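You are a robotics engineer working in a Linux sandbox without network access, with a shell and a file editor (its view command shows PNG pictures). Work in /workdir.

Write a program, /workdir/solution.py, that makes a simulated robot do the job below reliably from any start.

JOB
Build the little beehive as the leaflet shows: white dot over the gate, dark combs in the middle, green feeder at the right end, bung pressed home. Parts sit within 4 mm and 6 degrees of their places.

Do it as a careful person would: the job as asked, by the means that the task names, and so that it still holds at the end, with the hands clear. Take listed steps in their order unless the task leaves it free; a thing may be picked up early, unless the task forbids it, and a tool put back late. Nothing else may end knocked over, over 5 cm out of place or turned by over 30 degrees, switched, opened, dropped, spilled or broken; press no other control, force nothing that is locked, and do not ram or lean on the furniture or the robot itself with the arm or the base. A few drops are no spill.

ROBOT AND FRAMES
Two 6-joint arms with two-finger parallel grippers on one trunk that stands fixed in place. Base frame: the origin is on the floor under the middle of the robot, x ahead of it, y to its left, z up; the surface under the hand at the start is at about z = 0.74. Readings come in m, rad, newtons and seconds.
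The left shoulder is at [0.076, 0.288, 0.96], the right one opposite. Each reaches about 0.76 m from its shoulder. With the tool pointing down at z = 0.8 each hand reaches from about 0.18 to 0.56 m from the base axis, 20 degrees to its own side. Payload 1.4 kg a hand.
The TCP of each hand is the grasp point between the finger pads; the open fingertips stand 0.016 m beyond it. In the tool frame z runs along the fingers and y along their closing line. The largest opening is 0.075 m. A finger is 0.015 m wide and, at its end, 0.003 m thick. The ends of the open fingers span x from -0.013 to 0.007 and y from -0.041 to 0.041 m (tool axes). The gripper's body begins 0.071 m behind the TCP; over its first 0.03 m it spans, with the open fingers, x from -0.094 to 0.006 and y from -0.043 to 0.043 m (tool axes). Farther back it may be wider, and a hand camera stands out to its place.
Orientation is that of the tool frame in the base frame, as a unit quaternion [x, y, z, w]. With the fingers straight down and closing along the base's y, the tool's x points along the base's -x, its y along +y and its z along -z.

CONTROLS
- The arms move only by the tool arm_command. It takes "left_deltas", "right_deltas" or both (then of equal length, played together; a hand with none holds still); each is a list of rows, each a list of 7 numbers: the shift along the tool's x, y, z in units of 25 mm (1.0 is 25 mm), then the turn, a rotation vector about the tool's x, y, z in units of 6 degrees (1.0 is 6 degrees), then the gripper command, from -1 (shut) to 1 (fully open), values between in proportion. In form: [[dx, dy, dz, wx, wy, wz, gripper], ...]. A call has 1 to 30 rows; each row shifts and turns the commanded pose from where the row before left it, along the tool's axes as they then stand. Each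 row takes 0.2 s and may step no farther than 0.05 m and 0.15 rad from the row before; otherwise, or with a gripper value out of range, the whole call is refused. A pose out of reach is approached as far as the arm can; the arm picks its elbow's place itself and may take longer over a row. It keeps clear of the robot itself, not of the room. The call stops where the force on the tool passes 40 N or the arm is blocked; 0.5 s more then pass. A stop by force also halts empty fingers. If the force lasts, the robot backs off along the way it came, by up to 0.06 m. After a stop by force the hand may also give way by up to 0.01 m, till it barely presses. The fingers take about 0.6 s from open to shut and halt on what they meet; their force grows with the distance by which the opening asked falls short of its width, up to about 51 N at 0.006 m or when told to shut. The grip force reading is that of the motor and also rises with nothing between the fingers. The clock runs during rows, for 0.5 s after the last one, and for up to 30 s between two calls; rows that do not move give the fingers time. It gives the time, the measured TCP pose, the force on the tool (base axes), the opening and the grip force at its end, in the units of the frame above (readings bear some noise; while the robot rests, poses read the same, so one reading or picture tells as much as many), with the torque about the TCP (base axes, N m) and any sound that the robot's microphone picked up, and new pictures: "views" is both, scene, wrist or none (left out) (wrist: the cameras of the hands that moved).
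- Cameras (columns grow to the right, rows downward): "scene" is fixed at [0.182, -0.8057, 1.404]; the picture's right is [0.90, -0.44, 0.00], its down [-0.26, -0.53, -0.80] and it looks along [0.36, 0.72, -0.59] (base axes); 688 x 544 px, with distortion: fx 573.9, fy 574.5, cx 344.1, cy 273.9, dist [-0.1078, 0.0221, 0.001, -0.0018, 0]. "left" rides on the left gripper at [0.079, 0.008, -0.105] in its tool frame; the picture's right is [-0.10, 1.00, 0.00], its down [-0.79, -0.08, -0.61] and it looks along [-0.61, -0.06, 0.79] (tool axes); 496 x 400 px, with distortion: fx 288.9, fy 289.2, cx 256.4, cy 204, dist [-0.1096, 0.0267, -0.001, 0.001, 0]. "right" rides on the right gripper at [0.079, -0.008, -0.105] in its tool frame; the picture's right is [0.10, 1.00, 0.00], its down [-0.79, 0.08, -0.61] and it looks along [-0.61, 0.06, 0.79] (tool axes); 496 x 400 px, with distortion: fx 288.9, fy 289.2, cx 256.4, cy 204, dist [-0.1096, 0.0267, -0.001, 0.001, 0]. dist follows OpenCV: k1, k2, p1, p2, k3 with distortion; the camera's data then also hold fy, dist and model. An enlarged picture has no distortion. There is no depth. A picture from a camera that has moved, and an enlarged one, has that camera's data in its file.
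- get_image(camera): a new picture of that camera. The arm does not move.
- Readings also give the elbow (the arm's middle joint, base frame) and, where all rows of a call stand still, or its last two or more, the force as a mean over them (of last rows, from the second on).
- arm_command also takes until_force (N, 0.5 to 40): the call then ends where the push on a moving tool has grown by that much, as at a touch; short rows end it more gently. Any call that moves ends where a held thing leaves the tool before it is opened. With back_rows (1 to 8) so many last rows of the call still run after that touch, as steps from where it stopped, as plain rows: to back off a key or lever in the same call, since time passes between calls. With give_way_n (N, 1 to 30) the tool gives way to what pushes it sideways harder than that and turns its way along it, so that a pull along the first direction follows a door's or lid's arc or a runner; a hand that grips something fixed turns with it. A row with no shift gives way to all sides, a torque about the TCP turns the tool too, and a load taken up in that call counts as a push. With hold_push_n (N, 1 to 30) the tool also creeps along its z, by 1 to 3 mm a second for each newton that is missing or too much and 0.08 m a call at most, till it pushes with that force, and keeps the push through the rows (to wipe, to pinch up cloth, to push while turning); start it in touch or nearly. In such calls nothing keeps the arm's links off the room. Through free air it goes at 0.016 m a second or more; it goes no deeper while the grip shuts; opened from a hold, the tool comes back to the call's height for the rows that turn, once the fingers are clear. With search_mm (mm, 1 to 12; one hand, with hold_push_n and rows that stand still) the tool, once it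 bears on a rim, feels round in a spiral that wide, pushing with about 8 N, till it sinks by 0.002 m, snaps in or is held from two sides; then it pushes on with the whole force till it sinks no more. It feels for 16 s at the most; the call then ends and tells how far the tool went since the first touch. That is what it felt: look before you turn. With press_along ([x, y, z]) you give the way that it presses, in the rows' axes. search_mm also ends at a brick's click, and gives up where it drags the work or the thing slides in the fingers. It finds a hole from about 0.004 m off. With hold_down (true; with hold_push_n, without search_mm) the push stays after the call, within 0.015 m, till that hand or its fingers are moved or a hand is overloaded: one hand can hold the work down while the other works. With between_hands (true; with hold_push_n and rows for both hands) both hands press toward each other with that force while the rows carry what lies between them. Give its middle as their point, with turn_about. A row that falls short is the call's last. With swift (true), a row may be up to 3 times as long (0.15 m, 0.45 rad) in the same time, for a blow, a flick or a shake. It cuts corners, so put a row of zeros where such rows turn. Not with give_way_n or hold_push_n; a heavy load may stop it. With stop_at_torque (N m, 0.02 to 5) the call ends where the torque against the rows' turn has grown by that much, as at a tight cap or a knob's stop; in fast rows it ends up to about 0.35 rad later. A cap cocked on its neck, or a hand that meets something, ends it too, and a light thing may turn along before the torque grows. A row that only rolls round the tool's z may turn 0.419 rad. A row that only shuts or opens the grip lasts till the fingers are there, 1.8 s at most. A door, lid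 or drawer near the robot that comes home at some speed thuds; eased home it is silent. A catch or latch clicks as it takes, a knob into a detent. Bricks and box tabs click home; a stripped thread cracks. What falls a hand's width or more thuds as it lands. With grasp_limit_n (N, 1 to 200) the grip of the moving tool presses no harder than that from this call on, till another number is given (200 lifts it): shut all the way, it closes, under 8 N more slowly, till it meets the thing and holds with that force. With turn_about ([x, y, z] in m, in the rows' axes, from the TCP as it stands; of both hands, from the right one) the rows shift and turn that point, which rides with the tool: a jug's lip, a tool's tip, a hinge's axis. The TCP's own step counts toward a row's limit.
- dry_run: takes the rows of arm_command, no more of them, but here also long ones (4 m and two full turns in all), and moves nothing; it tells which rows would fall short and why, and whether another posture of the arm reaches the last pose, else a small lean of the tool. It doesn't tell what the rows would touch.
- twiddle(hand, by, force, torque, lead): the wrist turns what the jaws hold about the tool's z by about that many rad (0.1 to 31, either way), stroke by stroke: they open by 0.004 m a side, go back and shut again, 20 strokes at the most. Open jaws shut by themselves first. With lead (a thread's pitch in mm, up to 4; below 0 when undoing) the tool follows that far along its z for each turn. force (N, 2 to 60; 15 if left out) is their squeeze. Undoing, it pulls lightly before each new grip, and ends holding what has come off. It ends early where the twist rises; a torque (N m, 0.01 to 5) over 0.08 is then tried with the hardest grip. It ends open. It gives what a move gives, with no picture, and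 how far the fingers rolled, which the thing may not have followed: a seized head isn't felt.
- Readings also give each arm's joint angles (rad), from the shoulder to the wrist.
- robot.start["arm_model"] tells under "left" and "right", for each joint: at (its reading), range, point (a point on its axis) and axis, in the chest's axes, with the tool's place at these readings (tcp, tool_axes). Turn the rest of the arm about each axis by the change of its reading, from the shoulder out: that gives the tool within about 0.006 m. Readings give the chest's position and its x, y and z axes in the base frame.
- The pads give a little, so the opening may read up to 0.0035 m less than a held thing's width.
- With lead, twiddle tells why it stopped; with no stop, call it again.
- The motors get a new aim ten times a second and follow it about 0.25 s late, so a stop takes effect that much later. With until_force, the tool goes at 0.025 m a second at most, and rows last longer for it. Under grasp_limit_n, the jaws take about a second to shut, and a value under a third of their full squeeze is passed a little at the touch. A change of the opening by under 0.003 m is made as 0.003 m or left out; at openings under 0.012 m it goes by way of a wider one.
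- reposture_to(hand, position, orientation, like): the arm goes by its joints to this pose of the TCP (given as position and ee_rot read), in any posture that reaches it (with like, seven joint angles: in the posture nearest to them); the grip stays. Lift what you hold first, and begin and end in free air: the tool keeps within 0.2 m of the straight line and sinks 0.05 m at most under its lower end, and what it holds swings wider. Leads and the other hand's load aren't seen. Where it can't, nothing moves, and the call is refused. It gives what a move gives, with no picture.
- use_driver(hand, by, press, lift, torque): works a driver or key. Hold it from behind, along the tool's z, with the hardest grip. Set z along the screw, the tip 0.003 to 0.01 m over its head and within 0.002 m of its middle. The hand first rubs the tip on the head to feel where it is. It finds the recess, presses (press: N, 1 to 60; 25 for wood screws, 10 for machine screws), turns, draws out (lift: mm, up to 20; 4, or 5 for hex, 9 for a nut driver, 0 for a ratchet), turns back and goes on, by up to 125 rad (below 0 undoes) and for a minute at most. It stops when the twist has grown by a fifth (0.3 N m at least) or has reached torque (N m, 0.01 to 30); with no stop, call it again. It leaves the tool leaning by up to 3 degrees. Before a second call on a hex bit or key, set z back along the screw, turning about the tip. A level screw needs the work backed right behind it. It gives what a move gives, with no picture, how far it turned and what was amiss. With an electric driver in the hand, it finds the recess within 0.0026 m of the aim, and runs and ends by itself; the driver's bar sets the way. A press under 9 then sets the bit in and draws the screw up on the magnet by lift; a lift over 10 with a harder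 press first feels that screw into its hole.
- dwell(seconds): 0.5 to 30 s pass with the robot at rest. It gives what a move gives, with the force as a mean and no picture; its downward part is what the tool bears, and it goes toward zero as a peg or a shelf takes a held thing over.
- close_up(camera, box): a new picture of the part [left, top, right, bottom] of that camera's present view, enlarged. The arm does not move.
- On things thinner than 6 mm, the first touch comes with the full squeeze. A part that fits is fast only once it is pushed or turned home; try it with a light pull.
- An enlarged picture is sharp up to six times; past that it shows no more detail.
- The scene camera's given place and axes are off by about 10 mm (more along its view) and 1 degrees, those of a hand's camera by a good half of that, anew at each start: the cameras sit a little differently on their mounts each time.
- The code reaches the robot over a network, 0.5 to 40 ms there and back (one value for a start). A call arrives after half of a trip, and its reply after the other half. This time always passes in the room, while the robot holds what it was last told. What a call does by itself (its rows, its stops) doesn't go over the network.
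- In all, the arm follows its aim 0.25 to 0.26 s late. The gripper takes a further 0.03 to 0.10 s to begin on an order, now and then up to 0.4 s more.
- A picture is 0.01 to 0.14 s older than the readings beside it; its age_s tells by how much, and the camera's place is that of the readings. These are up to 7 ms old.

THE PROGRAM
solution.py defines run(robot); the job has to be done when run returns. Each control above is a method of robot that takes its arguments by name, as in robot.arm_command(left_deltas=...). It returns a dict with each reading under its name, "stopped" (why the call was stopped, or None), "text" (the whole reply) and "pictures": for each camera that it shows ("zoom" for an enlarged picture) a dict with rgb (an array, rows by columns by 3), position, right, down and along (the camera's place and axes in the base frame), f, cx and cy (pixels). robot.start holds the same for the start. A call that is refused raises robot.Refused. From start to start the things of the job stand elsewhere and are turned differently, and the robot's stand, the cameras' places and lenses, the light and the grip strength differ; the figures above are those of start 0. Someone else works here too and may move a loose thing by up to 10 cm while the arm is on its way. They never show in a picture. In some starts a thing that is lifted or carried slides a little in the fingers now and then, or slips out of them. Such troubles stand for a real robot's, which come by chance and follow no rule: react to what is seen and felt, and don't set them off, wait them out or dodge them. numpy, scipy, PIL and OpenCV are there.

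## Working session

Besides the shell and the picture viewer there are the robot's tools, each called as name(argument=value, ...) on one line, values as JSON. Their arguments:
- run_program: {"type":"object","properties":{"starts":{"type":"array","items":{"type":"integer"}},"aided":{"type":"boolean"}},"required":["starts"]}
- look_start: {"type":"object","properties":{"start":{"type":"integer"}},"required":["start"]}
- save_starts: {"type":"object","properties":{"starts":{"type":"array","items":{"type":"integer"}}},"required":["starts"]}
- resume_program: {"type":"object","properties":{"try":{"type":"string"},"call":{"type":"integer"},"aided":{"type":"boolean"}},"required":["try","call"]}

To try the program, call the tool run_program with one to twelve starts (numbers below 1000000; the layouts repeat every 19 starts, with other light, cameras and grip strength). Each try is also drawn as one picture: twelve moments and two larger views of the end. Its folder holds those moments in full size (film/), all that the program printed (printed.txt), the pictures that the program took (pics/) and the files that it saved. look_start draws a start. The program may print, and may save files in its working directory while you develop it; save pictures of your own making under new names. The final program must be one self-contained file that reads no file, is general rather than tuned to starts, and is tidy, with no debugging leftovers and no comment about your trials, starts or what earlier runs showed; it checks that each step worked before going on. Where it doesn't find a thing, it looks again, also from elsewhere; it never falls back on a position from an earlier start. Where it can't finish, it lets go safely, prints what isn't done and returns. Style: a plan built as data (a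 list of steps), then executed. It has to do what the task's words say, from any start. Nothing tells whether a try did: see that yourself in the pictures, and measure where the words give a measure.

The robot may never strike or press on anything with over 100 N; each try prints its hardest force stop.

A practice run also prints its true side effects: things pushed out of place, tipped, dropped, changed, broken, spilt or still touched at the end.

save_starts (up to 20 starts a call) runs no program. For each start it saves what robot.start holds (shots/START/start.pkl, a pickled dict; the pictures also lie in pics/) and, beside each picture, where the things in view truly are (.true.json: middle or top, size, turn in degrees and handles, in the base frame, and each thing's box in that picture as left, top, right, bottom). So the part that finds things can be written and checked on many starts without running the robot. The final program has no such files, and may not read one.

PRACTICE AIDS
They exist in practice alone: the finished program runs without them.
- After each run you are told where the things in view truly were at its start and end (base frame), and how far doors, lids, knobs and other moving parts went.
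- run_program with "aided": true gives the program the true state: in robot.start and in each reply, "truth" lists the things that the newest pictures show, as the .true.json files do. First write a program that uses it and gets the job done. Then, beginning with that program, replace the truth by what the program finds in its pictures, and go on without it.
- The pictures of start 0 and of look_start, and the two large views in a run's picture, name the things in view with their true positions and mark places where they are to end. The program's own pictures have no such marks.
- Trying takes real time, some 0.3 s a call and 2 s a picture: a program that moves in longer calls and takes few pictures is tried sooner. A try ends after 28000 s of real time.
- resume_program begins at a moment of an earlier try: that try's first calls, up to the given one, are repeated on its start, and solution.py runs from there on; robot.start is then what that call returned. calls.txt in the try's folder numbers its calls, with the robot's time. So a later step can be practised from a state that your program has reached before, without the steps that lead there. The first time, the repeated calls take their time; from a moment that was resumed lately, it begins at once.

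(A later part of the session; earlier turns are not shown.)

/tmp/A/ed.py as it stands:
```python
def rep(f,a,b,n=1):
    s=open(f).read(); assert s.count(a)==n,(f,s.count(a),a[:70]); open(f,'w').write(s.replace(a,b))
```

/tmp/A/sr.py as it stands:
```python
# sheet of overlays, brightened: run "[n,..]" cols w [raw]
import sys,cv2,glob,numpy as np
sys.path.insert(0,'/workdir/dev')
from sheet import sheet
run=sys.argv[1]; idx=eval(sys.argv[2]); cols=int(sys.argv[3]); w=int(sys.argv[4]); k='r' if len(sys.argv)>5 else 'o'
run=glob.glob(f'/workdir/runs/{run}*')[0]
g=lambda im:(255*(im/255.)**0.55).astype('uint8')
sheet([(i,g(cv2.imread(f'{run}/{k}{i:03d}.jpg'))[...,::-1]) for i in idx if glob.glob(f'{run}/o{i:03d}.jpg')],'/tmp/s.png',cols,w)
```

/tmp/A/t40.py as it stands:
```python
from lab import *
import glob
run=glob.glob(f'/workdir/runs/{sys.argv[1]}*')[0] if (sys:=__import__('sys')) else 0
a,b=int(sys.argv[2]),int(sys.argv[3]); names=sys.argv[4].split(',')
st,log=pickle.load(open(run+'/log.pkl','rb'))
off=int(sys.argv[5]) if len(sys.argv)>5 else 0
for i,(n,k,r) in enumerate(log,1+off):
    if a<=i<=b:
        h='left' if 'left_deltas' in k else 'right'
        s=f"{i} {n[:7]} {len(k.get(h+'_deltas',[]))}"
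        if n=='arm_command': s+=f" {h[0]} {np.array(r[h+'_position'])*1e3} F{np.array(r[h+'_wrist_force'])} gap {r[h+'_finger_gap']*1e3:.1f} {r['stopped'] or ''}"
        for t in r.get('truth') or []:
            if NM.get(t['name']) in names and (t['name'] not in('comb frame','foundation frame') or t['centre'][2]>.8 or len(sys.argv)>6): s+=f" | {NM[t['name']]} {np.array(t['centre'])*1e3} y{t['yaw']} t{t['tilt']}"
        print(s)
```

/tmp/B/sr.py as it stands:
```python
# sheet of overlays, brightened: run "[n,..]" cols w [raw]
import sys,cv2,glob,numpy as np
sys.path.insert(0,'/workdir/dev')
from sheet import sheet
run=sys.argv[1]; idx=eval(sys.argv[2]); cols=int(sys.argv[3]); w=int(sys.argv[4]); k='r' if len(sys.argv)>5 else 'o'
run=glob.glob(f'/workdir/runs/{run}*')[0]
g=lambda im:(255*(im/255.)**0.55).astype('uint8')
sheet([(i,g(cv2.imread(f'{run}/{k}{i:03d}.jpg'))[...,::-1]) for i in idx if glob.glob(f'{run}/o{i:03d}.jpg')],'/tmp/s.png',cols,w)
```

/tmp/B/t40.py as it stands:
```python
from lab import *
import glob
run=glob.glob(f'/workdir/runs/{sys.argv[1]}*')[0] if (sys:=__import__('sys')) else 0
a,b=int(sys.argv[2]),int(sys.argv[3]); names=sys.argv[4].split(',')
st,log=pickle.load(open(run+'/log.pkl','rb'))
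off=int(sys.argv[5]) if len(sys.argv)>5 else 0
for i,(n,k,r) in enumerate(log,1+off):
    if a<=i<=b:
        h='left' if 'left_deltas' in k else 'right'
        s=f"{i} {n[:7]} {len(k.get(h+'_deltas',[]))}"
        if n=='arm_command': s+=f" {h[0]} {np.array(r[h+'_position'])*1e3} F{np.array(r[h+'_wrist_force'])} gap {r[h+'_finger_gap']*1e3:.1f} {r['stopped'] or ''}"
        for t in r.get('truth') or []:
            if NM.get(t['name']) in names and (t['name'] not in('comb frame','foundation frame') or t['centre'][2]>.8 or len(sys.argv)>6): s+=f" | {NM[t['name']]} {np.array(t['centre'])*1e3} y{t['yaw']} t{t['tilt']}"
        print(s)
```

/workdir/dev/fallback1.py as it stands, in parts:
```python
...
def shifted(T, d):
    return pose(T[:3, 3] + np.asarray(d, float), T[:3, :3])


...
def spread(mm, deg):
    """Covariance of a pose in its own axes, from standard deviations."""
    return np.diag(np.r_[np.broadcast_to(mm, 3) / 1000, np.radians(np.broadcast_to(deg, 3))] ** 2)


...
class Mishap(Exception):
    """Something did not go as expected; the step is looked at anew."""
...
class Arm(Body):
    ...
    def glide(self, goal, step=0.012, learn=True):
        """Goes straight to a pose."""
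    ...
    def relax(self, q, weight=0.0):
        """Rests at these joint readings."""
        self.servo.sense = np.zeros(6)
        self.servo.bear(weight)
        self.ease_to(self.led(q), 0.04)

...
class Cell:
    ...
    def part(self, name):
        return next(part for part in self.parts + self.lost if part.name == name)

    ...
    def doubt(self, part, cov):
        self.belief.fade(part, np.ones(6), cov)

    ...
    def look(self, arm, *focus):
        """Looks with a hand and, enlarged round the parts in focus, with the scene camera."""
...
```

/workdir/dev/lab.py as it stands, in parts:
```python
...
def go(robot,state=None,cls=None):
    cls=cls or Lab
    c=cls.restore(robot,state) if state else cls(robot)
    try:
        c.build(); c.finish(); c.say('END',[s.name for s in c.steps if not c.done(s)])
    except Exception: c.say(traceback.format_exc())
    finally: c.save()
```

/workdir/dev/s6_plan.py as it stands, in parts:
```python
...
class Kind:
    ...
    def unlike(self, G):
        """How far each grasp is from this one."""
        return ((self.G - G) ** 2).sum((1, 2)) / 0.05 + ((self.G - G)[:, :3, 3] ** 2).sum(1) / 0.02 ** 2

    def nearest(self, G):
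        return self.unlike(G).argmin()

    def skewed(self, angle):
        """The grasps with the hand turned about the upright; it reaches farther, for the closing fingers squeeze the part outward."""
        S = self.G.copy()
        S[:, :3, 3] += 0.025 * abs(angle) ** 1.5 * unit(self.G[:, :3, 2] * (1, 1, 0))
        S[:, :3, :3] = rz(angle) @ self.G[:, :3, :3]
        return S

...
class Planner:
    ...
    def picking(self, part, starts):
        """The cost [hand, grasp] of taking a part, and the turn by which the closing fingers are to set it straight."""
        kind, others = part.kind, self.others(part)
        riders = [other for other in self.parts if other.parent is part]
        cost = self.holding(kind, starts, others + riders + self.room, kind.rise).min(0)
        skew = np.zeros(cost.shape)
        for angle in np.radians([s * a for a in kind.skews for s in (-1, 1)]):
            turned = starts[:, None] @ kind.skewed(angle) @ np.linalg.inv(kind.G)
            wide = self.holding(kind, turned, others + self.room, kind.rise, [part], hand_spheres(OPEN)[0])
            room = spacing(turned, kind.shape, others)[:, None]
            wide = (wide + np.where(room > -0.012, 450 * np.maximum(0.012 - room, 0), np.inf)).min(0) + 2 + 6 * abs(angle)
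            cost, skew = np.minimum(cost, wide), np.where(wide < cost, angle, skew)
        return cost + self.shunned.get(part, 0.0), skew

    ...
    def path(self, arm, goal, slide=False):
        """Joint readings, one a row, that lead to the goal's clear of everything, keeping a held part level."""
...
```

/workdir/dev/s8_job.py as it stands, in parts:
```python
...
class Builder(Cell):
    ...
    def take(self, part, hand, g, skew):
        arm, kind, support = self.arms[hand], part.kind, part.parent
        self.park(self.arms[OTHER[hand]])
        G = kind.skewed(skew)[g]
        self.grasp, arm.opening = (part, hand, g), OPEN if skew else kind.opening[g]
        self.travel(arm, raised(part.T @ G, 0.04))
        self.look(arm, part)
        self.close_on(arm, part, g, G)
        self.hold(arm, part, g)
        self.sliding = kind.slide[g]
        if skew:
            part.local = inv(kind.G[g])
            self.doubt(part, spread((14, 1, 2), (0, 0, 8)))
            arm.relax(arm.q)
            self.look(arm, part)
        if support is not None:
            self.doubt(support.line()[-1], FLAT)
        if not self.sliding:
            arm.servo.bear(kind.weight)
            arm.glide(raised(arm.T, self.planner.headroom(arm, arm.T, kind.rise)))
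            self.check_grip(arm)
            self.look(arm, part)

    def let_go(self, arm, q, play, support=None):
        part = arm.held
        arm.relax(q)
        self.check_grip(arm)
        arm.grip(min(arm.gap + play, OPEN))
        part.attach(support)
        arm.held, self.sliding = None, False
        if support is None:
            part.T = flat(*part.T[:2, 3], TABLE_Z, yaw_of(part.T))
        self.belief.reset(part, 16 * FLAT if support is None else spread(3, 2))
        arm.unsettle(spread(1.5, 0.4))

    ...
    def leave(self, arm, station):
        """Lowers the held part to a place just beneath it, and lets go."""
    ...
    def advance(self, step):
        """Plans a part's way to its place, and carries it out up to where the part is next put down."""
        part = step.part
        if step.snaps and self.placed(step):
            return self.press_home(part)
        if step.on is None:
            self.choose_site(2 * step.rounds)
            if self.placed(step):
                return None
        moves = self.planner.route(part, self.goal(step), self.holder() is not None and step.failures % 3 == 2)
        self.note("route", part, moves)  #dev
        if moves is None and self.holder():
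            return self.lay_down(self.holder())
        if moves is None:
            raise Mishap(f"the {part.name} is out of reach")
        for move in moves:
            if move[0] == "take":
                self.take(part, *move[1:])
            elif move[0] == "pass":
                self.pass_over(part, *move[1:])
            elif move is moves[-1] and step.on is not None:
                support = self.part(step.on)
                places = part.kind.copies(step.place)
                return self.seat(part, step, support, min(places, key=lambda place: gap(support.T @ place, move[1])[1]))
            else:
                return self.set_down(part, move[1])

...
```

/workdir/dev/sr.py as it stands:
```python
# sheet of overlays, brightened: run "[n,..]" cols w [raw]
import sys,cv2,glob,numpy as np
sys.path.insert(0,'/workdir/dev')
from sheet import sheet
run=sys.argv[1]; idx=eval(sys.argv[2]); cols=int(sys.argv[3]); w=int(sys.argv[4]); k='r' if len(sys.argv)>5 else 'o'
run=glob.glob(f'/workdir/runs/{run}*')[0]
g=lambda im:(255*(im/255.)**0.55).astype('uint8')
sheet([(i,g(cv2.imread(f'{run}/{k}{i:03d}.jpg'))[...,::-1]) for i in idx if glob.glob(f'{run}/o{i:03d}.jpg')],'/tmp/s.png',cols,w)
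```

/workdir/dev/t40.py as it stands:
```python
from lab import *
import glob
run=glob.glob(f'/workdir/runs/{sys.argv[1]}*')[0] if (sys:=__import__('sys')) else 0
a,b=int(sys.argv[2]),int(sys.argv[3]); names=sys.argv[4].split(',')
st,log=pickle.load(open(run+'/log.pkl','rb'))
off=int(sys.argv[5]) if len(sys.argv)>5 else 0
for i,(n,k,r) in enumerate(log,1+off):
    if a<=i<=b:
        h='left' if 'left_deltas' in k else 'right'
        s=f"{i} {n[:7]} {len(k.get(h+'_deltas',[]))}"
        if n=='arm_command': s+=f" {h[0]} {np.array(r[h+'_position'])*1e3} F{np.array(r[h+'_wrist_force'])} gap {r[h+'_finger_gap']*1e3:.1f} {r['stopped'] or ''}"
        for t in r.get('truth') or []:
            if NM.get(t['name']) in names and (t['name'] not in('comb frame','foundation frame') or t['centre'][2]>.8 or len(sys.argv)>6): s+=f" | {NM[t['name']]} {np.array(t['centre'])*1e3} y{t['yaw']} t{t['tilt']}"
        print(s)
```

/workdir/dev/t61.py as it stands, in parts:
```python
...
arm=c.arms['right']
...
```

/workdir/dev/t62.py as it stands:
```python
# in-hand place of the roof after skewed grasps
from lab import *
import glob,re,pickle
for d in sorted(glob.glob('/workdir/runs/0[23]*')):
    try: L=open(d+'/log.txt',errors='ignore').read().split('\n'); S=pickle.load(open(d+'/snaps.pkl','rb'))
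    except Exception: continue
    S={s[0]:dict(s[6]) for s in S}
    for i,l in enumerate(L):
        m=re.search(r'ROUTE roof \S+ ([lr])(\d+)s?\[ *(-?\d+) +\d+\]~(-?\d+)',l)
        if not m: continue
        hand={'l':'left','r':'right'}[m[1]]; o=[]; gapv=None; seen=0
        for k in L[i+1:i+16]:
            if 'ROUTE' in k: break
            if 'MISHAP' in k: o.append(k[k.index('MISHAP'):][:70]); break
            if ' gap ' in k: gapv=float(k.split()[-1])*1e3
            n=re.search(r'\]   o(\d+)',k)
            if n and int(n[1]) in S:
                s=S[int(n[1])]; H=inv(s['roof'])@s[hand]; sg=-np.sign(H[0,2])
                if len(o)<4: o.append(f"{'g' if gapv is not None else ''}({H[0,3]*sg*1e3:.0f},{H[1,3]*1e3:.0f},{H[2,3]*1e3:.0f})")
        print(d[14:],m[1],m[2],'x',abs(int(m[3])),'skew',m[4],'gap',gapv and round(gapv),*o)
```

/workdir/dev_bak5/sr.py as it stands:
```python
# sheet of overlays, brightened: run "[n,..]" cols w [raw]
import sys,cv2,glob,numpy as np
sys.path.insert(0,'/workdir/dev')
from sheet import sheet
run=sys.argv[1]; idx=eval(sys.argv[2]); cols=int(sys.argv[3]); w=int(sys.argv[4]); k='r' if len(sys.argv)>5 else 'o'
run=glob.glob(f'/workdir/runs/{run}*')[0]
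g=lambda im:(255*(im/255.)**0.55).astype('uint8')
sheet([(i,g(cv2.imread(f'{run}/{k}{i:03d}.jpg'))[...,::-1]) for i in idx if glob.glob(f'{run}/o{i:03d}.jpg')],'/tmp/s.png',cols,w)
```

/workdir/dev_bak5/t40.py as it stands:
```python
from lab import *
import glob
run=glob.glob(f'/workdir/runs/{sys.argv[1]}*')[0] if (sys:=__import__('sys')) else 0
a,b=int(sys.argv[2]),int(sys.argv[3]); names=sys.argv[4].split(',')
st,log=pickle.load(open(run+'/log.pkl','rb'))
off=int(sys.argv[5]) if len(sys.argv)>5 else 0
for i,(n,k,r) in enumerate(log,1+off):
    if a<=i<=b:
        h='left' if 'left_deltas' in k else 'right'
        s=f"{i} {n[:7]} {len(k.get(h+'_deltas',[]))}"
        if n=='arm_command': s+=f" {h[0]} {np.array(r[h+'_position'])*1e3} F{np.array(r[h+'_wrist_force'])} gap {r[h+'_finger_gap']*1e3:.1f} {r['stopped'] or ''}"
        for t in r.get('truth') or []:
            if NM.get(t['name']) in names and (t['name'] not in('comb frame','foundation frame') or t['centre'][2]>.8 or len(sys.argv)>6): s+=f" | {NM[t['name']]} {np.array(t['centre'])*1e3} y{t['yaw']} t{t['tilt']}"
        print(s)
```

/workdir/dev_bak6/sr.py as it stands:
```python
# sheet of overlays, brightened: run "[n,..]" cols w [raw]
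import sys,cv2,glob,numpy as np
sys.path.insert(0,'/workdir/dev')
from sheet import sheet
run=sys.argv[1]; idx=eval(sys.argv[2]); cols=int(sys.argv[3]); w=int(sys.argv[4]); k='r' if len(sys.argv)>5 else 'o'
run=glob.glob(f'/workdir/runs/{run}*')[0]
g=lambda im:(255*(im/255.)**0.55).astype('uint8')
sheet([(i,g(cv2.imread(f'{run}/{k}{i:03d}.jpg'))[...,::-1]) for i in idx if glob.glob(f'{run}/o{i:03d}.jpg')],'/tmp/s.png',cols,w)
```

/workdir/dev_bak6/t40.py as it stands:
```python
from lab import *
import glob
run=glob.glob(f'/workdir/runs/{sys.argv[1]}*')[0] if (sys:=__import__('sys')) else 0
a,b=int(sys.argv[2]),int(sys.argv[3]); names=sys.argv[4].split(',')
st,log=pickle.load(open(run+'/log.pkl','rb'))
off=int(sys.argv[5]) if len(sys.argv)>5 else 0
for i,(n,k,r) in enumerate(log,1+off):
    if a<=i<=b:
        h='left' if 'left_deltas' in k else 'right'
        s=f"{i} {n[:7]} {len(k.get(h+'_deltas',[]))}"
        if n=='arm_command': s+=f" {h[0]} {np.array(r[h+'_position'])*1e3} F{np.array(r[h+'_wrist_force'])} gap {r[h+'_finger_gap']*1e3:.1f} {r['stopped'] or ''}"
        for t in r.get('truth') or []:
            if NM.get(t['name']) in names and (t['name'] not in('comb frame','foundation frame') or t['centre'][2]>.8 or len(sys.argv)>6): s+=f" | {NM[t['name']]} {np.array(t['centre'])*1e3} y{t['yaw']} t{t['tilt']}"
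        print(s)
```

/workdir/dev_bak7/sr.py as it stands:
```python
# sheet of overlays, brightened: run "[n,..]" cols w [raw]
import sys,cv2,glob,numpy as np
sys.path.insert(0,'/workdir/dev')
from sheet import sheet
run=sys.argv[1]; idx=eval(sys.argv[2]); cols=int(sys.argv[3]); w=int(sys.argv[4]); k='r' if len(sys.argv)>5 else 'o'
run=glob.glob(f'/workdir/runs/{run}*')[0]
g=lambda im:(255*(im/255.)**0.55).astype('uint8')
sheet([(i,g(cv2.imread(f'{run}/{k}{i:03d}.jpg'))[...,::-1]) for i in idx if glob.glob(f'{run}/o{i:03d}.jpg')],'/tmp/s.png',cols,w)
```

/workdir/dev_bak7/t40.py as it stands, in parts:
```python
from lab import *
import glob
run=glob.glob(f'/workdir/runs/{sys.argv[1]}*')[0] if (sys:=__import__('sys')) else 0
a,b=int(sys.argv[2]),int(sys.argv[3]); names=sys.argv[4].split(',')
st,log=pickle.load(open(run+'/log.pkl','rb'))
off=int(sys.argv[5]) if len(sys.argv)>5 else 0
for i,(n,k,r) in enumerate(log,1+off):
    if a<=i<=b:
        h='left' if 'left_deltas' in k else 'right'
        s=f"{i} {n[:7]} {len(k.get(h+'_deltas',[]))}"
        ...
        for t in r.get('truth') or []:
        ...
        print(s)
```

```bash
cd /workdir/dev; tail -12 ../runs/036_start2011/log.txt | cut -c1-200; tail -4 ../runs/036_start2011/calls.txt | cut -c1-300;  python3 t40.py 036 1 20 roof | cut -c1-250
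```

```text
    ~~~~~~~^^
  File "/workdir/dev/ex10.py", line 14, in build
    for w in s.gaps: arm.grip(w/1e3); tell(w)
                     ~~~~~~~~^^^^^^^
  File "/workdir/dev/s4_arm.py", line 330, in grip
    self.send([self.servo.aim()] * 3)
    ~~~~~~~~~^^^^^^^^^^^^^^^^^^^^^^^^
  File "/workdir/dev/s4_arm.py", line 222, in send
    raise Mishap(stop)
s4_arm.Mishap: stopped in row 3 (right hand): the held thing left the tool; the commanded pose is now the measured one

[536 1106s 37] robot calls took 34
533 1102.9 s get_image
534 1104.3 s arm_command
535 1104.3 s get_image
536 1105.5 s arm_command
1 arm_com 30 l [ 530.7  275.3 1019.8] F[ 5.2 -0.8  2.3] gap 30.0  | roof [ 749. -342.  785.] y-84.0 t0
2 arm_com 25 l [ 331.1  372.  1009.3] F[-0.4  0.   0.7] gap 30.0  | roof [ 749. -342.  785.] y-84.0 t0
3 arm_com 30 r [ 528.3 -459.8  995. ] F[-4.7  0.9 -2. ] gap 75.0  | roof [ 749. -342.  785.] y-84.0 t0
4 arm_com 30 r [ 745.8 -328.9  864.6] F[-8.4  0.   0.6] gap 75.0  | roof [ 749. -342.  785.] y-84.0 t0
5 arm_com 4 r [ 746.  -331.2  866. ] F[ 0.8 -0.3 -1.5] gap 75.0  | roof [ 749. -342.  785.] y-84.0 t0
6 get_ima 0 | roof [ 749. -342.  785.] y-84.0 t0
7 close_u 0 | roof [ 749. -342.  785.] y-84.0 t0
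8 arm_com 6 r [ 745.3 -330.5  868.4] F[-3.4 -0.6 -0.2] gap 75.0  | roof [ 749. -342.  785.] y-84.0 t0
9 arm_com 9 r [ 746.  -328.6  832.3] F[2.  1.  0.3] gap 75.0  | roof [ 749. -342.  785.] y-84.0 t0
10 get_ima 0 | roof [ 749. -342.  785.] y-84.0 t0
11 arm_com 3 r [ 746.  -328.2  832.5] F[0.8 0.6 0.1] gap 65.0  | roof [ 751. -348.  785.] y-79.0 t0
12 get_ima 0 | roof [ 751. -348.  785.] y-79.0 t0
13 arm_com 3 r [ 745.1 -328.   832.5] F[-0.7 -0.2 -0.7] gap 55.0  | roof [ 756. -357.  785.] y-74.0 t0
14 get_ima 0 | roof [ 756. -357.  785.] y-74.0 t0
15 arm_com 3 r [ 744.7 -329.7  832.7] F[ 1.6  0.4 -0.7] gap 43.7 stopped in row 3 (right hand): the held thing left the tool; the commanded pose is now the measured one | roof [ 760. -360.  785.] y-70.0 t0
```

```bash
cd /workdir/dev; python3 sr.py 034_start2011 "[18,19,20,21,24,25]" 3 500; python3 t40.py 034 36 62 "roof,crown board,box" | grep arm_com | cut -c1-220
```

```text
36 arm_com 6 r [643.4 -31.4 972. ] F[ 0.7  0.6 -5.3] gap 21.7  | box [668.  20. 813.] y-114.0 t0 | crown board [669.  20. 880.] y-114.0 t0 | roof [671.  19. 927.] y66.0 t1
37 arm_com 6 r [642.1 -31.3 971.8] F[-2.5  0.4 -4.6] gap 21.7  | box [668.  20. 813.] y-114.0 t0 | crown board [669.  20. 880.] y-114.0 t0 | roof [669.  20. 927.] y66.0 t1
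38 arm_com 6 r [641.7 -30.4 960.5] F[-3.6 -1.3 -0.9] gap 21.7  | box [668.  20. 813.] y-114.0 t0 | crown board [669.  20. 880.] y-114.0 t0 | roof [669.  20. 917.] y66.0 t1
39 arm_com 6 r [641.8 -30.4 964.6] F[-0.3  0.4 -2.6] gap 21.7  | box [668.  20. 813.] y-114.0 t0 | crown board [669.  20. 880.] y-114.0 t0 | roof [670.  21. 922.] y66.0 t1
42 arm_com 6 r [645.1 -24.9 962.8] F[-1.8 -1.2 -2.7] gap 21.7  | box [668.  20. 813.] y-114.0 t0 | crown board [672.  22. 880.] y-115.0 t0 | roof [674.  25. 920.] y66.0 t1
43 arm_com 6 r [646.4 -23.2 963.8] F[ 1.7 -0.4 -2.6] gap 21.7  | box [668.  20. 813.] y-114.0 t0 | crown board [674.  24. 880.] y-115.0 t0 | roof [676.  27. 921.] y66.0 t2
44 arm_com 6 r [646.1 -23.1 964.3] F[ 0.8 -0.8 -2.9] gap 21.7  | box [668.  20. 813.] y-114.0 t0 | crown board [674.  26. 880.] y-115.0 t0 | roof [675.  28. 923.] y66.0 t3
45 arm_com 6 r [646.  -22.7 964.1] F[-0.4 -0.9 -1.8] gap 21.7  | box [668.  20. 813.] y-114.0 t0 | crown board [674.  26. 880.] y-115.0 t0 | roof [675.  28. 923.] y66.0 t3
46 arm_com 6 r [645.4 -23.1 960.4] F[ 0.2 -1.6 -3.3] gap 21.7  | box [668.  20. 813.] y-114.0 t0 | crown board [675.  27. 880.] y-115.0 t0 | roof [675.  27. 919.] y66.0 t2
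47 arm_com 6 r [646.1 -22.5 959.9] F[ 0.8 -0.6 -2.4] gap 21.7  | box [668.  20. 813.] y-114.0 t0 | crown board [675.  27. 880.] y-115.0 t0 | roof [676.  27. 918.] y66.0 t2
48 arm_com 6 r [646.3 -22.5 959.5] F[-1.5 -1.4 -2.8] gap 21.7  | box [668.  20. 813.] y-114.0 t0 | crown board [675.  27. 880.] y-115.0 t0 | roof [676.  27. 917.] y66.0 t2
49 arm_com 6 r [646.1 -22.6 959.1] F[ 0.9 -0.8 -1.7] gap 21.7  | box [668.  20. 813.] y-114.0 t0 | crown board [675.  27. 880.] y-115.0 t0 | roof [676.  27. 917.] y66.0 t2
52 arm_com 6 r [641.9 -26.  960.7] F[ 0.5  1.4 -1. ] gap 21.7  | box [668.  20. 813.] y-114.0 t0 | crown board [675.  27. 880.] y-115.0 t0 | roof [672.  26. 920.] y66.0 t3
53 arm_com 6 r [641.7 -26.4 960.9] F[ 3.5  0.1 -1.1] gap 21.7  | box [668.  20. 813.] y-114.0 t0 | crown board [675.  27. 880.] y-115.0 t0 | roof [671.  26. 920.] y66.0 t3
54 arm_com 6 r [641.5 -27.1 960.7] F[ 4.   1.6 -1.8] gap 21.7  | box [668.  20. 813.] y-114.0 t0 | crown board [675.  27. 880.] y-115.0 t0 | roof [671.  26. 920.] y66.0 t3
55 arm_com 6 r [641.5 -27.2 960.5] F[ 2.5  0.8 -0.2] gap 21.7  | box [668.  20. 813.] y-114.0 t0 | crown board [675.  27. 880.] y-115.0 t0 | roof [671.  26. 920.] y66.0 t3
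56 arm_com 6 r [641.6 -27.6 960.4] F[ 4.   1.4 -0.9] gap 21.7  | box [668.  20. 813.] y-114.0 t0 | crown board [675.  27. 880.] y-115.0 t0 | roof [670.  26. 920.] y66.0 t3
57 arm_com 6 r [639.9 -28.5 959.2] F[ 1.8  0.9 -2.3] gap 21.7  | box [668.  20. 813.] y-114.0 t0 | crown board [675.  26. 880.] y-114.0 t0 | roof [669.  24. 918.] y66.0 t3
58 arm_com 6 r [640.  -28.3 958.9] F[-1.7  1.3 -0.9] gap 21.7  | box [668.  20. 813.] y-114.0 t0 | crown board [675.  26. 880.] y-114.0 t0 | roof [669.  24. 918.] y66.0 t3
59 arm_com 6 r [640.  -28.4 959.1] F[ 0.2  1.2 -1.2] gap 21.7  | box [668.  20. 813.] y-114.0 t0 | crown board [675.  26. 880.] y-114.0 t0 | roof [669.  24. 918.] y66.0 t3
62 arm_com 6 r [640.3 -28.4 959.1] F[ 0.8  1.6 -1.7] gap 21.7  | box [668.  20. 813.] y-114.0 t0 | crown board [675.  26. 880.] y-114.0 t0 | roof [669.  24. 918.] y66.0 t3
```

View /tmp/s.png

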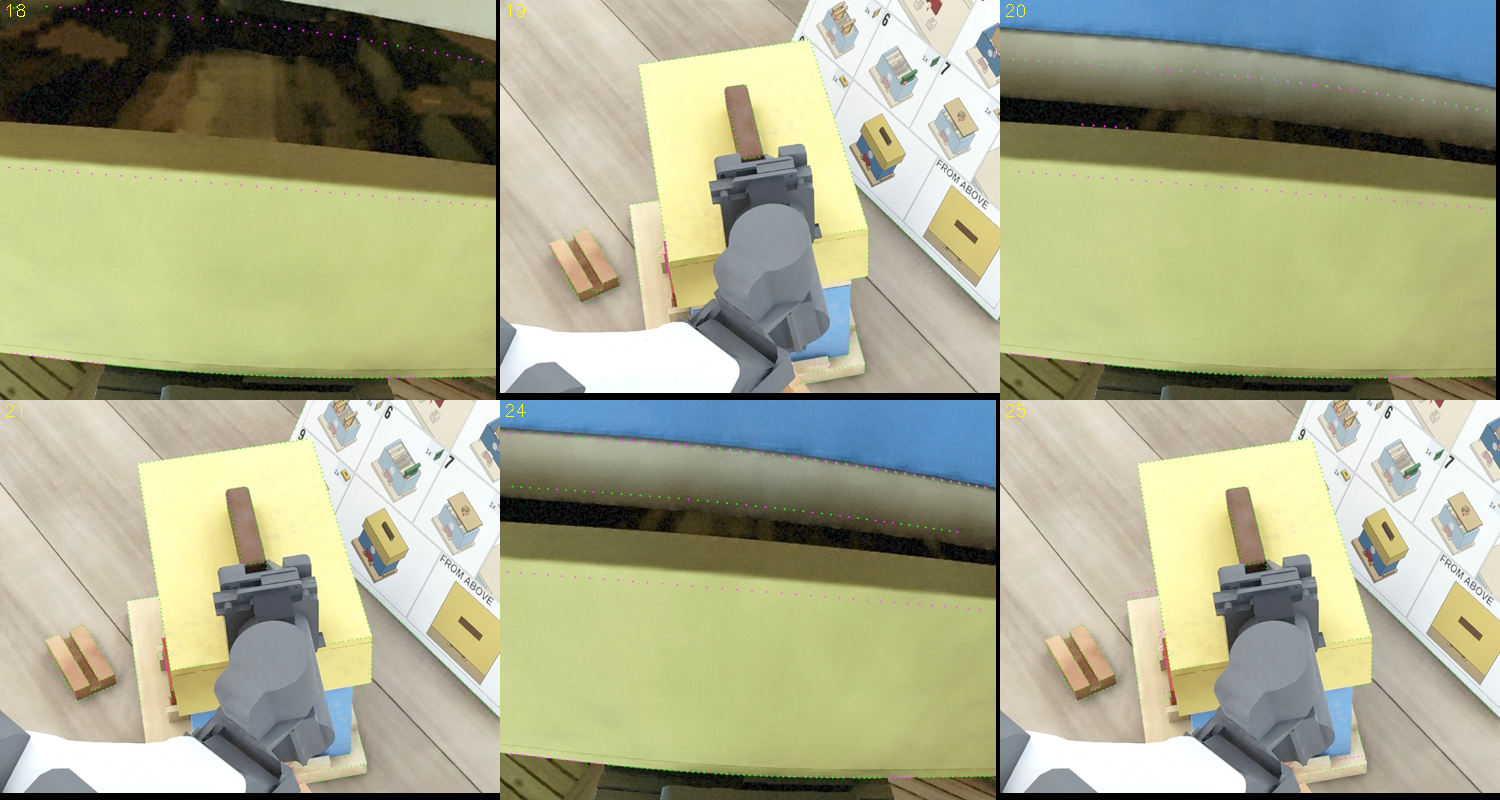

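```bash
cd /workdir/dev; export OMP_NUM_THREADS=1 OPENBLAS_NUM_THREADS=1; cat > /tmp/e1.py <<'EOF'
from ed import rep
rep('s6_plan.py','''0.025 * abs(angle) ** 1.5''','''0.035 * abs(angle) ** 1.5''')
rep('s6_plan.py','''.min(0) + 2 + 6 * abs(angle)''','''.min(0) + 2.5 + 10 * angle ** 2''')
rep('s6_plan.py','''        return self.unlike(G).argmin()''','''        """The grasp for lifting that is most like this one."""
        return np.where(self.slide, np.inf, self.unlike(G)).argmin()''')
rep('s8_job.py','''        if skew:
            part.local = inv(kind.G[g])
            self.doubt(part, spread((14, 1, 2), (0, 0, 8)))
            arm.relax(arm.q)
            self.look(arm, part)
''','''        if skew:
            self.check_swing(arm, part, g)
''')
rep('s8_job.py','''    def let_go(self, arm, q, play, support=None):''','''    def check_swing(self, arm, part, g):
        """Sees where a part that the fingers have swung round sits in them; held by its very end, it is drawn back and left."""
        part.local = inv(part.kind.G[g])
        station = part.T
        self.doubt(part, spread((14, 1, 2), (0, 0, 8)))
        arm.relax(arm.q)
        self.look(arm, part)
        if abs(inv(part.local)[0, 3]) > part.kind.G[:, 0, 3].max() + 0.005:
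            self.sliding, self.grasp = True, None
            arm.glide(shifted(arm.T, (station - part.T)[:3, 3] * (1, 1, 0)), 0.005, learn=False)
            self.leave(arm, station)
            raise Mishap(f"the {part.name} has to be taken anew")

    def let_go(self, arm, q, play, support=None):''')
rep('s8_job.py','''                self.take(part, *move[1:])
''','''                self.take(part, *move[1:])
                if not self.sliding and part.kind.nearest(inv(part.local)) != move[2] and not part.kind.round and move[3]:
                    return None
''')
rep('s8_job.py','''if not self.sliding and part.kind.nearest(inv(part.local)) != move[2] and not part.kind.round and move[3]:''','''if move[3] and not self.sliding and part.kind.nearest(inv(part.local)) != move[2]:''')
EOF
PYTHONPATH=. python3 /tmp/e1.py; python3 t61.py /workdir/runs/033_start2011/state521.pkl | grep "place\|np.float"
cat > /workdir/solution.py <<'EOF'
import sys; sys.path.insert(0,'/workdir/dev')
from lab import *
def run(robot):
    go(robot,'/workdir/runs/033_start2011/state521.pkl')
EOF
```

```text
[('62x16h0', np.float64(16.6), 50), ('62x30h0', np.float64(15.7), 50), ('70x30h0', np.float64(14.0), 50), ('62x39h0', np.float64(15.2), 50), ('70x39h0', np.float64(13.9), 50), ('62sx24h0', np.float64(13.4), 50), ('70sx24h0', np.float64(13.2), 50)]
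place [[('70x30h0', 13), ('70x39h0', 5), ('70sx24h0', 3)], [('70x-39h1', 5), ('70x-30h1', 13), ('70sx-24h1', 3)]]
place L [[], []]
```

resume_program(try="033_start2011", call=521, aided=true)

```text
start 2011: the program ran to its end; ended at 1319 s after 138 calls; force stops 0; side effects: none; picture: runs/037_start2011/film.png
truly, at the start (base frame, m): hive floor middle [0.697, 0.105, 0.758], turned -96.0 degrees; entrance gate middle [0.533, 0.147, 0.765], turned -95.0 degrees; hive box middle [0.723, 0.486, 0.795], turned 74.0 degrees; foundation frame middle [0.534, -0.143, 0.797], turned -98.0 degrees; foundation frame middle [0.517, -0.265, 0.797], turned -98.0 degrees; comb frame middle [0.528, -0.184, 0.797], turned -98.0 degrees; comb frame middle [0.506, -0.346, 0.797], turned -98.0 degrees; foundation frame middle [0.512, -0.306, 0.797], turned -98.0 degrees; frame feeder middle [0.523, -0.225, 0.797], turned -98.0 degrees; crown board middle [0.512, 0.395, 0.752], turned -91.0 degrees; hive roof middle [0.749, -0.342, 0.785], turned -84.0 degrees; cork bung middle [0.5, 0.026, 0.755], turned 134.0 degrees; frame rack middle [0.52, -0.245, 0.789], turned -98.0 degrees; gate block middle [0.533, 0.147, 0.748], turned -95.0 degrees
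truly, at the end (base frame, m): hive floor middle [0.652, 0.026, 0.758], turned -114.0 degrees; entrance gate middle [0.59, 0.053, 0.778], turned 66.0 degrees; hive box middle [0.668, 0.02, 0.813], turned -114.0 degrees; crown board middle [0.668, 0.018, 0.88], turned -114.0 degrees; hive roof middle [0.667, 0.018, 0.901], turned 66.0 degrees; cork bung middle [0.668, 0.018, 0.893], turned 97.0 degrees; frame rack middle [0.515, -0.244, 0.789], turned -98.0 degrees; gate block middle [0.533, 0.147, 0.748], turned -95.0 degrees
The beehive is built.
```

```bash
cd /workdir/dev; cut -c1-150 ../runs/037_start2011/log.txt | head -70; python3 t62.py | tail -2
```

```text
[521 0s 3] ROUTE roof (752,-343,739,96) r70[39  0]~50>(672,20,856,-114) 18.5
[528 1098s 26]   o0  righ[ 2.  -0.3  1.1  0.1  0.1 -0.1] 
[529 1100s 28] at grasp [-0.   0.7 -0.5 -0.   0.2  0.2]
[530 1102s 30] gap 0.0217
[533 1103s 33]   o2 roo:1.0/359/1.0 roof[-10.9   0.4  -0.9  -0.1  -0.1   0.9] 
[539 1110s 42]   o4  
[539 1110s 42] MISHAP the roof has to be taken anew
[539 1110s 42] ROUTE roof (784,-361,741,146) r70[39  0]>(672,20,856,-114) 5.5
[542 1112s 46]   o6  
[544 1117s 49] at grasp [ 0.2 -1.4 -0.4  0.1  0.1  0.1]
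[545 1118s 50] gap 0.0217
[548 1121s 55]   o8 roo:1.0/338/0.9 righ[-1.9  1.1 -1.2 -0.1  0.2  0.1] roof[-3.2 -1.1  1.6 -0.4  0.7 -0.1] 
[549 1132s 71] MISHAP stopped in row 30 (right hand): the arm was blocked; the commanded pose is now the measured one
[549 1132s 71] ROUTE roof (727,-97,924,-143) >(800,-270,740,178)r70[39  0]>(672,20,856,-114) 20.0
[553 1145s 92]   o10 roo:0.6/255/0.1 righ[-2.9  1.5 -0.2 -0.1 -0.1  0. ] roof[-3.7 -1.3  3.7 -0.1  0.9  0. ] 
[553 1145s 92] best of roof [6.7] 252 [-0.1  0.   0.1  0.   0.  -0. ]
[553 1145s 92] best of roof [9.5] 370 [-4.   1.6  3.5  0.3  0.7 -0.3]
[553 1145s 92]   o12 roo:0.9/264/0.8 
[563 1162s 112]   o14 lea:0.5/108/0.3 righ[ 1.5  0.6  3.4 -0.2  0.4 -0.2] scen[ 3.9 -1.3  1.1  0.  -0.1 -0.2] roof[15.   0.9  0.1 -0.   0.1  0.3] leaf
[563 1162s 112] best of roof [9.2] 358 [ 0.  0.  0. -0.  0.  0.]
[563 1162s 113] best of roof [9.2 9.1 9.1 9.1 9.1 9.1 9.1] 360 [ 0.  0.  0. -0.  0.  0.]
[563 1162s 113] ROUTE roof (803,-268,740,179) r70[39  0]>(674,20,856,-114) 8.7
[566 1166s 118]   o16 lea:0.4/101/0.2 
[566 1166s 118] best of roof [9.] 366 [ 0.  0.  0. -0. -0.  0.]
[566 1166s 118] best of roof [9. 9. 9. 9. 9. 9. 9.] 369 [ 0.5  0.3  0.8  0.  -0.   0. ]
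[571 1176s 126] at grasp [-2.  -0.6 -0.6  0.   0.3  0.1]
[572 1177s 128] gap 0.0217
[575 1181s 135]   o18 roo:1.0/248/0.9 righ[-2.1  0.5  0.3 -0.1 -0.  -0. ] roof[-6.4 -0.5  6.7 -0.2  1.8 -0. ] 
[579 1195s 159]   o20 roo:0.6/159/0.4 rac:0.6/27/0.4 roof[ 2.5  1.2 -3.   0.1 -1.2  0.2] 
[579 1195s 159] best of roof [6.1] 106 [-0.   0.  -0.1 -0.  -0.  -0. ]
[579 1195s 159] best of roof [6.1] 105 [-0.1 -0.  -0.2 -0.1 -0.   0. ]
[585 1204s 173]   o22 roo:0.7/168/0.4 rac:0.6/30/0.4 
[585 1204s 173] best of roof [6.9] 126 [-0. -0. -0. -0. -0. -0.]
[585 1204s 173] best of roof [8.2] 149 [-4.3  0.7 -4.7  0.2  0.5  0.2]
[585 1204s 173]   o24 roo:0.8/171/0.8 rac:0.6/30/0.4 
[590 1213s 186] aimed [0.4] [-0.5  0.5  7.   0.2  0.8  0.3] | err [-3.9  1.3 -5. ] t0
[592 1213s 188]   o26 roo:0.9/173/0.8 rac:0.7/31/0.4 
[593 1216s 191] aimed [0.6] [-0.2  1.4  6.9  0.4  0.3 -0.2] | err [-5.  -0.6 -4.1] t0
[594 1217s 194] dipped [-1.2  2.1 -9.  -0.2 -0.2  0.1] | err [-3.7 -0.5 -6.1] t1
[596 1217s 196]   o28 roo:0.9/175/0.8 rac:0.6/30/0.4 
[601 1227s 212] aimed [0.8] [-0.7  0.8  7.7 -0.3  0.   0.3] | err [-3.9  0.2 -4.3] t1
[602 1228s 215] dipped [-1.6  1.3 -3.5 -0.7 -0.2  0.5] | err [-3.6  0.5 -5.6] t1
[607 1233s 224]   o30 rac:0.6/32/0.4 righ[-2.   0.2 -0.7 -0.1 -0.1  0.1] roof[ 6.3 -2.7 -1.1 -0.   0.2 -0.2] 
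[607 1233s 224] best of roof [8.] 162 [ 0. -0. -0. -0. -0.  0.]
[607 1233s 225] best of roof [8.  8.  8.  8.  8.  7.9 7.7] 160 [ 0.  -0.  -0.1 -0.  -0.   0. ]
[607 1233s 225] left [1.5 2.1 0.4 0.1 0.3 0.3] | err [ 0.4 -0.3  0.4] t0
[607 1233s 225] ROUTE roof (675,18,857,-114) r70[39  0]>(673,20,856,-114) 9.6
[610 1237s 230]   o32  
[610 1237s 230] best of roof [8.] 180 [ 0.  0.  0. -0.  0.  0.]
[610 1237s 230] best of roof [8.  8.1 8.  8.  8.  7.9 8. ] 182 [ 0.1 -0.   0.1  0.   0.   0. ]
[616 1249s 239] at grasp [-0.7  0.2 -0.6  0.3 -0.3 -0.2]
[617 1250s 241] gap 0.0217
[620 1254s 248]   o34 roo:0.8/171/0.7 roof[-5.7  0.  -1.5  0.1  0.8  0.4] 
[620 1254s 248] best of roof [7.4] 149 [-0. -0. -0. -0. -0.  0.]
[620 1254s 248] best of roof [7.4] 149 [-0.1 -0.  -0.  -0.  -0.   0. ]
[623 1258s 257]   o36 roo:0.7/131/0.6 roof[ 2.1 -0.7 -1.7 -0.3 -0.4 -0.2] 
[623 1258s 257] best of roof [7.1] 106 [ 0. -0. -0. -0.  0.  0.]
[623 1258s 257] best of roof [7.1] 106 [ 0.1  0.  -0.   0.1  0.  -0. ]
[629 1267s 271]   o38 roo:0.8/164/0.8 rac:0.7/31/0.4 roof[-1.1  1.5  1.1  0.3  0.3 -0.1] 
[631 1271s 275] aimed [0.9] [-0.9  1.9  9.1  0.4  0.4  0.2] | err [-5.9 -0.1 -5. ] t1
[632 1273s 278] dipped [ 0.7  0.8 -9.1 -0.7 -0.5  0.2] | err [-4.   0.1 -7.2] t1
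[634 1273s 280]   o40 roo:0.9/156/0.8 rac:0.7/33/0.4 
[642 1288s 299] aimed [1.3] [-0.1  0.9  6.3 -1.  -0.3  0.2] | err [-4.1  1.7 -4.7] t1
[644 1288s 300]   o42 roo:0.9/156/0.8 rac:0.7/35/0.4 
[648 1295s 309] aimed [0.9] [-1.4  1.2  6.5 -0.2  0.2  0.4] | err [-4.6  0.5 -4.6] t0
[650 1295s 311]   o44 roo:0.9/157/0.8 rac:0.7/33/0.4 
[650 1295s 311] aimed [0.6] [-0.5  1.2  6.2 -0.3  0.1  0.4] | err [-3.8  0.5 -4.8] t0
[651 1298s 314] dipped [-0.6  0.3 -4.3 -0.7 -0.3  0.5] | err [-4.2 -0.  -6.4] t1
[656 1302s 321]   o46 rac:0.7/33/0.4 roof[ 5.4 -0.8 -0.2  0.1  0.2 -0.1] 
[656 1302s 321] best of roof [8.] 171 [ 0.  0.  0. -0.  0.  0.]
034_start2011 r 70 x 39 skew 50 gap 22 (19,-1,121) g(59,-2,83) g(60,0,82) g(61,-1,81)
037_start2011 r 70 x 39 skew 50 gap 22 (10,1,120) g(50,-1,86) g(48,-1,129) MISHAP the roof has to be taken anew
```

```bash
cd /workdir/dev; python3 sr.py 037_start2011 "[8,18,20,22,24,25]" 3 500; tail -5 ../runs/037_start2011/log.txt | cut -c1-150
```

```text
[656 1302s 321] best of roof [8.] 171 [ 0.  0.  0. -0.  0.  0.]
[656 1302s 322] best of roof [7.9 8.  8.  8.  8.  8.1 8. ] 172 [ 0.1  0.   0.   0.  -0.  -0. ]
[656 1302s 322] left [ 2.3 -0.7  0.   0.1  0.3  0.4] | err [ 0.2 -0.4 -0. ] t0
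[659 1319s 332] END []
[659 1319s 332] robot calls took 302
```

View /tmp/s.png

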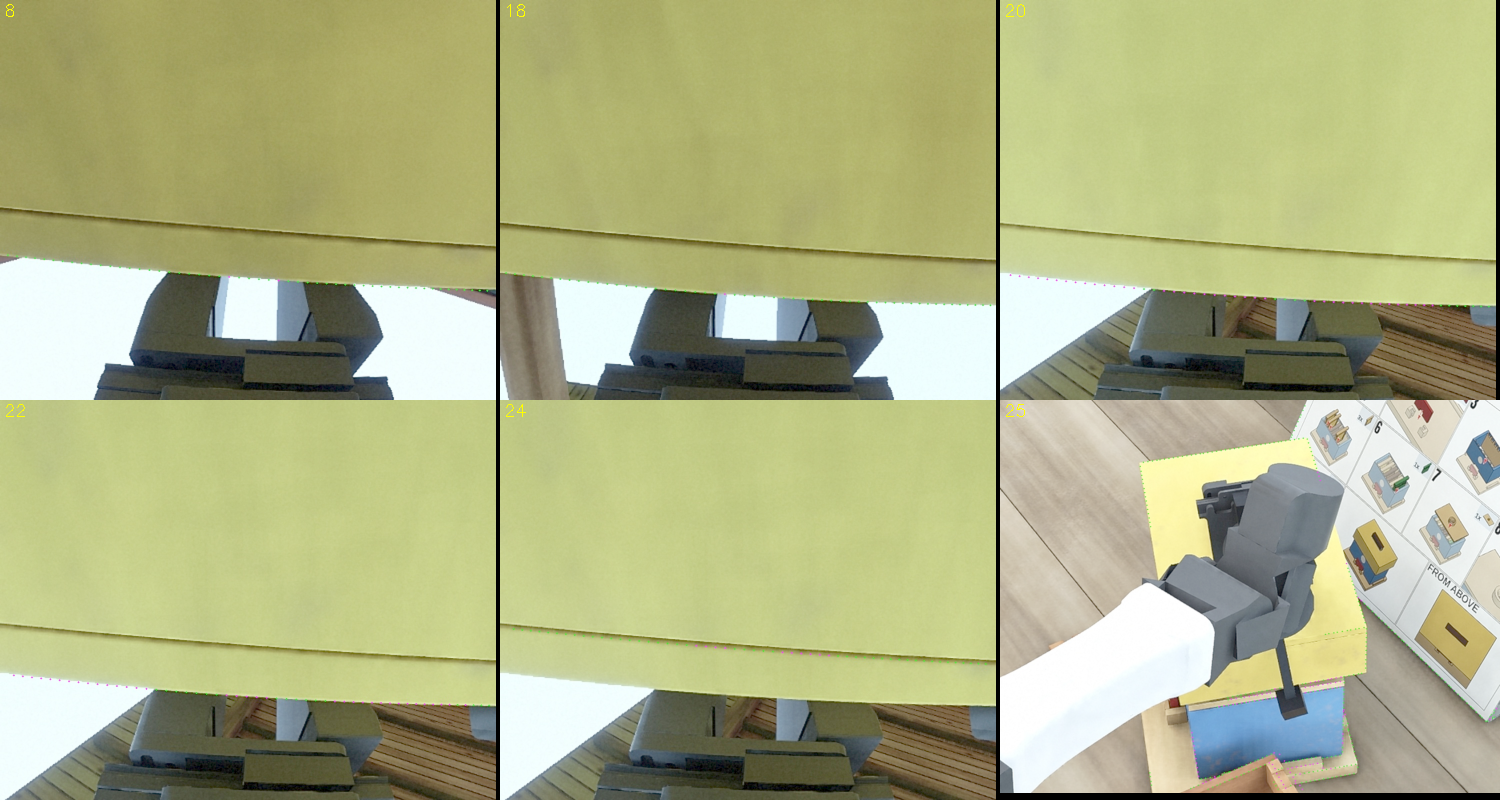

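```bash
cd /workdir/dev; python3 sr.py 037_start2011 "[19,21,23]" 3 660; python3 t40.py 037 52 66 "roof,box" | grep "arm_com\|get" | cut -c1-220; cat dv.py | head -40
```

```text
52 arm_com 13 r [ 742.4 -266.5  881.5] F[ 1.1  0.3 -2.8] gap 21.7 stopped in row 13 (right hand): the arm was blocked; the commanded pose is now the measured one | box [668.  20. 813.] y-114.0 t0 | roof [ 777. -269.  830
53 get_ima 0 | box [668.  20. 813.] y-114.0 t0 | roof [ 777. -269.  830.] y-2.0 t6
55 arm_com 30 r [ 671.4 -115.4 1016.1] F[-8.2 -2.2 -5.8] gap 21.7  | box [668.  20. 813.] y-114.0 t0 | roof [698. -91. 969.] y51.0 t2
56 arm_com 16 r [ 646.4  -17.6 1028.3] F[-5.6 -2.1 -6.5] gap 21.7  | box [668.  20. 813.] y-114.0 t0 | roof [666.  13. 981.] y66.0 t3
57 get_ima 0 | box [668.  20. 813.] y-114.0 t0 | roof [666.  13. 981.] y66.0 t3
59 arm_com 6 r [ 648.6  -14.9 1024.3] F[ 9.5  2.5 -2.2] gap 21.7  | box [668.  20. 813.] y-114.0 t0 | roof [668.  16. 976.] y66.0 t2
60 arm_com 6 r [ 650.5  -13.1 1026.2] F[ 6.4  1.1 -2.4] gap 21.7  | box [668.  20. 813.] y-114.0 t0 | roof [670.  19. 979.] y66.0 t3
61 arm_com 6 r [ 650.5  -12.8 1029.5] F[ 3.9 -0.3 -3.1] gap 21.7  | box [668.  20. 813.] y-114.0 t0 | roof [670.  20. 982.] y65.0 t2
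62 arm_com 12 r [656.  -10.9 985.2] F[ 4.9  1.6 -4.8] gap 21.7  | box [668.  20. 813.] y-114.0 t0 | roof [675.  22. 938.] y66.0 t2
63 get_ima 0 | box [668.  20. 813.] y-114.0 t0 | roof [675.  22. 938.] y66.0 t2
65 arm_com 6 r [650.5 -15.  990.9] F[-1.   0.  -5.2] gap 21.7  | box [668.  20. 813.] y-114.0 t0 | roof [669.  17. 943.] y66.0 t1
66 arm_com 6 r [649.3 -16.1 988.1] F[-8.1 -2.5 -6.3] gap 21.7  | box [668.  20. 813.] y-114.0 t0 | roof [668.  16. 941.] y66.0 t1
# offline helpers
from s4_arm import *
import pickle, json, sys, time
from sheet import sheet
np.set_printoptions(precision=2,suppress=True,linewidth=170)
SH={'hive floor':floor_shape(),'hive box':box_shape(),'crown board':crown_shape(),'hive roof':roof_shape(),'cork bung':bung_shape(),'entrance gate':gate_shape(),'gate block':holder_shape(),'frame rack':rack_shape(),
 'foundation frame':frame_shape(PINE,1),'comb frame':frame_shape(DARK,9),'frame feeder':feeder_shape()}
def truebodies(truth):
    return [Body(t['name'],SH[t['name']],flat(*t['centre'][:2],t['foot_top_z'][0],math.radians(t['yaw']))) for t in truth if t['name'] in SH]
def overlay(v,E,k=2,sig=1.5,rad=11):
    im=cv2.resize(v.rgb,None,fx=k,fy=k,interpolation=cv2.INTER_CUBIC)
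    for e in E:
        if e.view is not v: continue
        uv=v.project(apply(e.body.T,e.points))[0]
        w=e.pull(sig)[1] if hasattr(e,'score') else np.ones(e.count)
        for (u,vv),ww in zip(uv,w): cv2.circle(im,(int(((u+.5)*k-.5)*8),int(((vv+.5)*k-.5)*8)),rad,(0,220,0) if ww>.5 else (255,0,255),-1,cv2.LINE_AA,3)
    return im
def wire(v,bodies,k=2,im=None,col=(255,0,255),allb=None):
    if im is None: im=cv2.resize(v.rgb,None,fx=k,fy=k,interpolation=cv2.INTER_CUBIC)
    for b in bodies:
        uv,z=v.project(apply(b.T,b.shape.verts))
        for i,j in b.shape.edges[:,:2]:
            if min(z[i],z[j])>.02: cv2.line(im,tuple((((uv[i]+.5)*k-.5)*8).astype(int)),tuple((((uv[j]+.5)*k-.5)*8).astype(int)),col,1,cv2.LINE_AA,3)
    return im
def load(run): return [l for l in pickle.load(open(f'/workdir/runs/{run}/log.pkl','rb')) if l['kind']=='pic']
def start(s):
    st=pickle.load(open(f'/workdir/shots/{s}/start.pkl','rb')); d={}
    for c in ['scene','left','right']:
        for t in json.load(open(f'/workdir/shots/{s}/pics/000_{c}.true.json'))['things']: d[t['name'],tuple(t['centre'])]=t
    return st,list(d.values())
class FakeRobot:
    def __init__(s,st): s.start=st
def calibrated(s):
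    st,T=start(s); B=Belief(); cam=Body('scene',None,camera_pose(st['pictures']['scene'])); B.reset(cam,spread((10,10,18),1.2))
    arms=[Arm(h,FakeRobot(st),B,None) for h in SIDE]; v=View(st['pictures']['scene'],cam); parts=truebodies(T)
    table=Body('table',Shape([block((250,1100),(-700,800),(700,740),TABLE)],.05),np.eye(4))
    rob=[b for a in arms for b in [a]+a.fingers+a.limbs]
    F=B.fit([v],parts,parts+[table]+rob); B.absorb(F)
    return st,v,parts,arms,F
```

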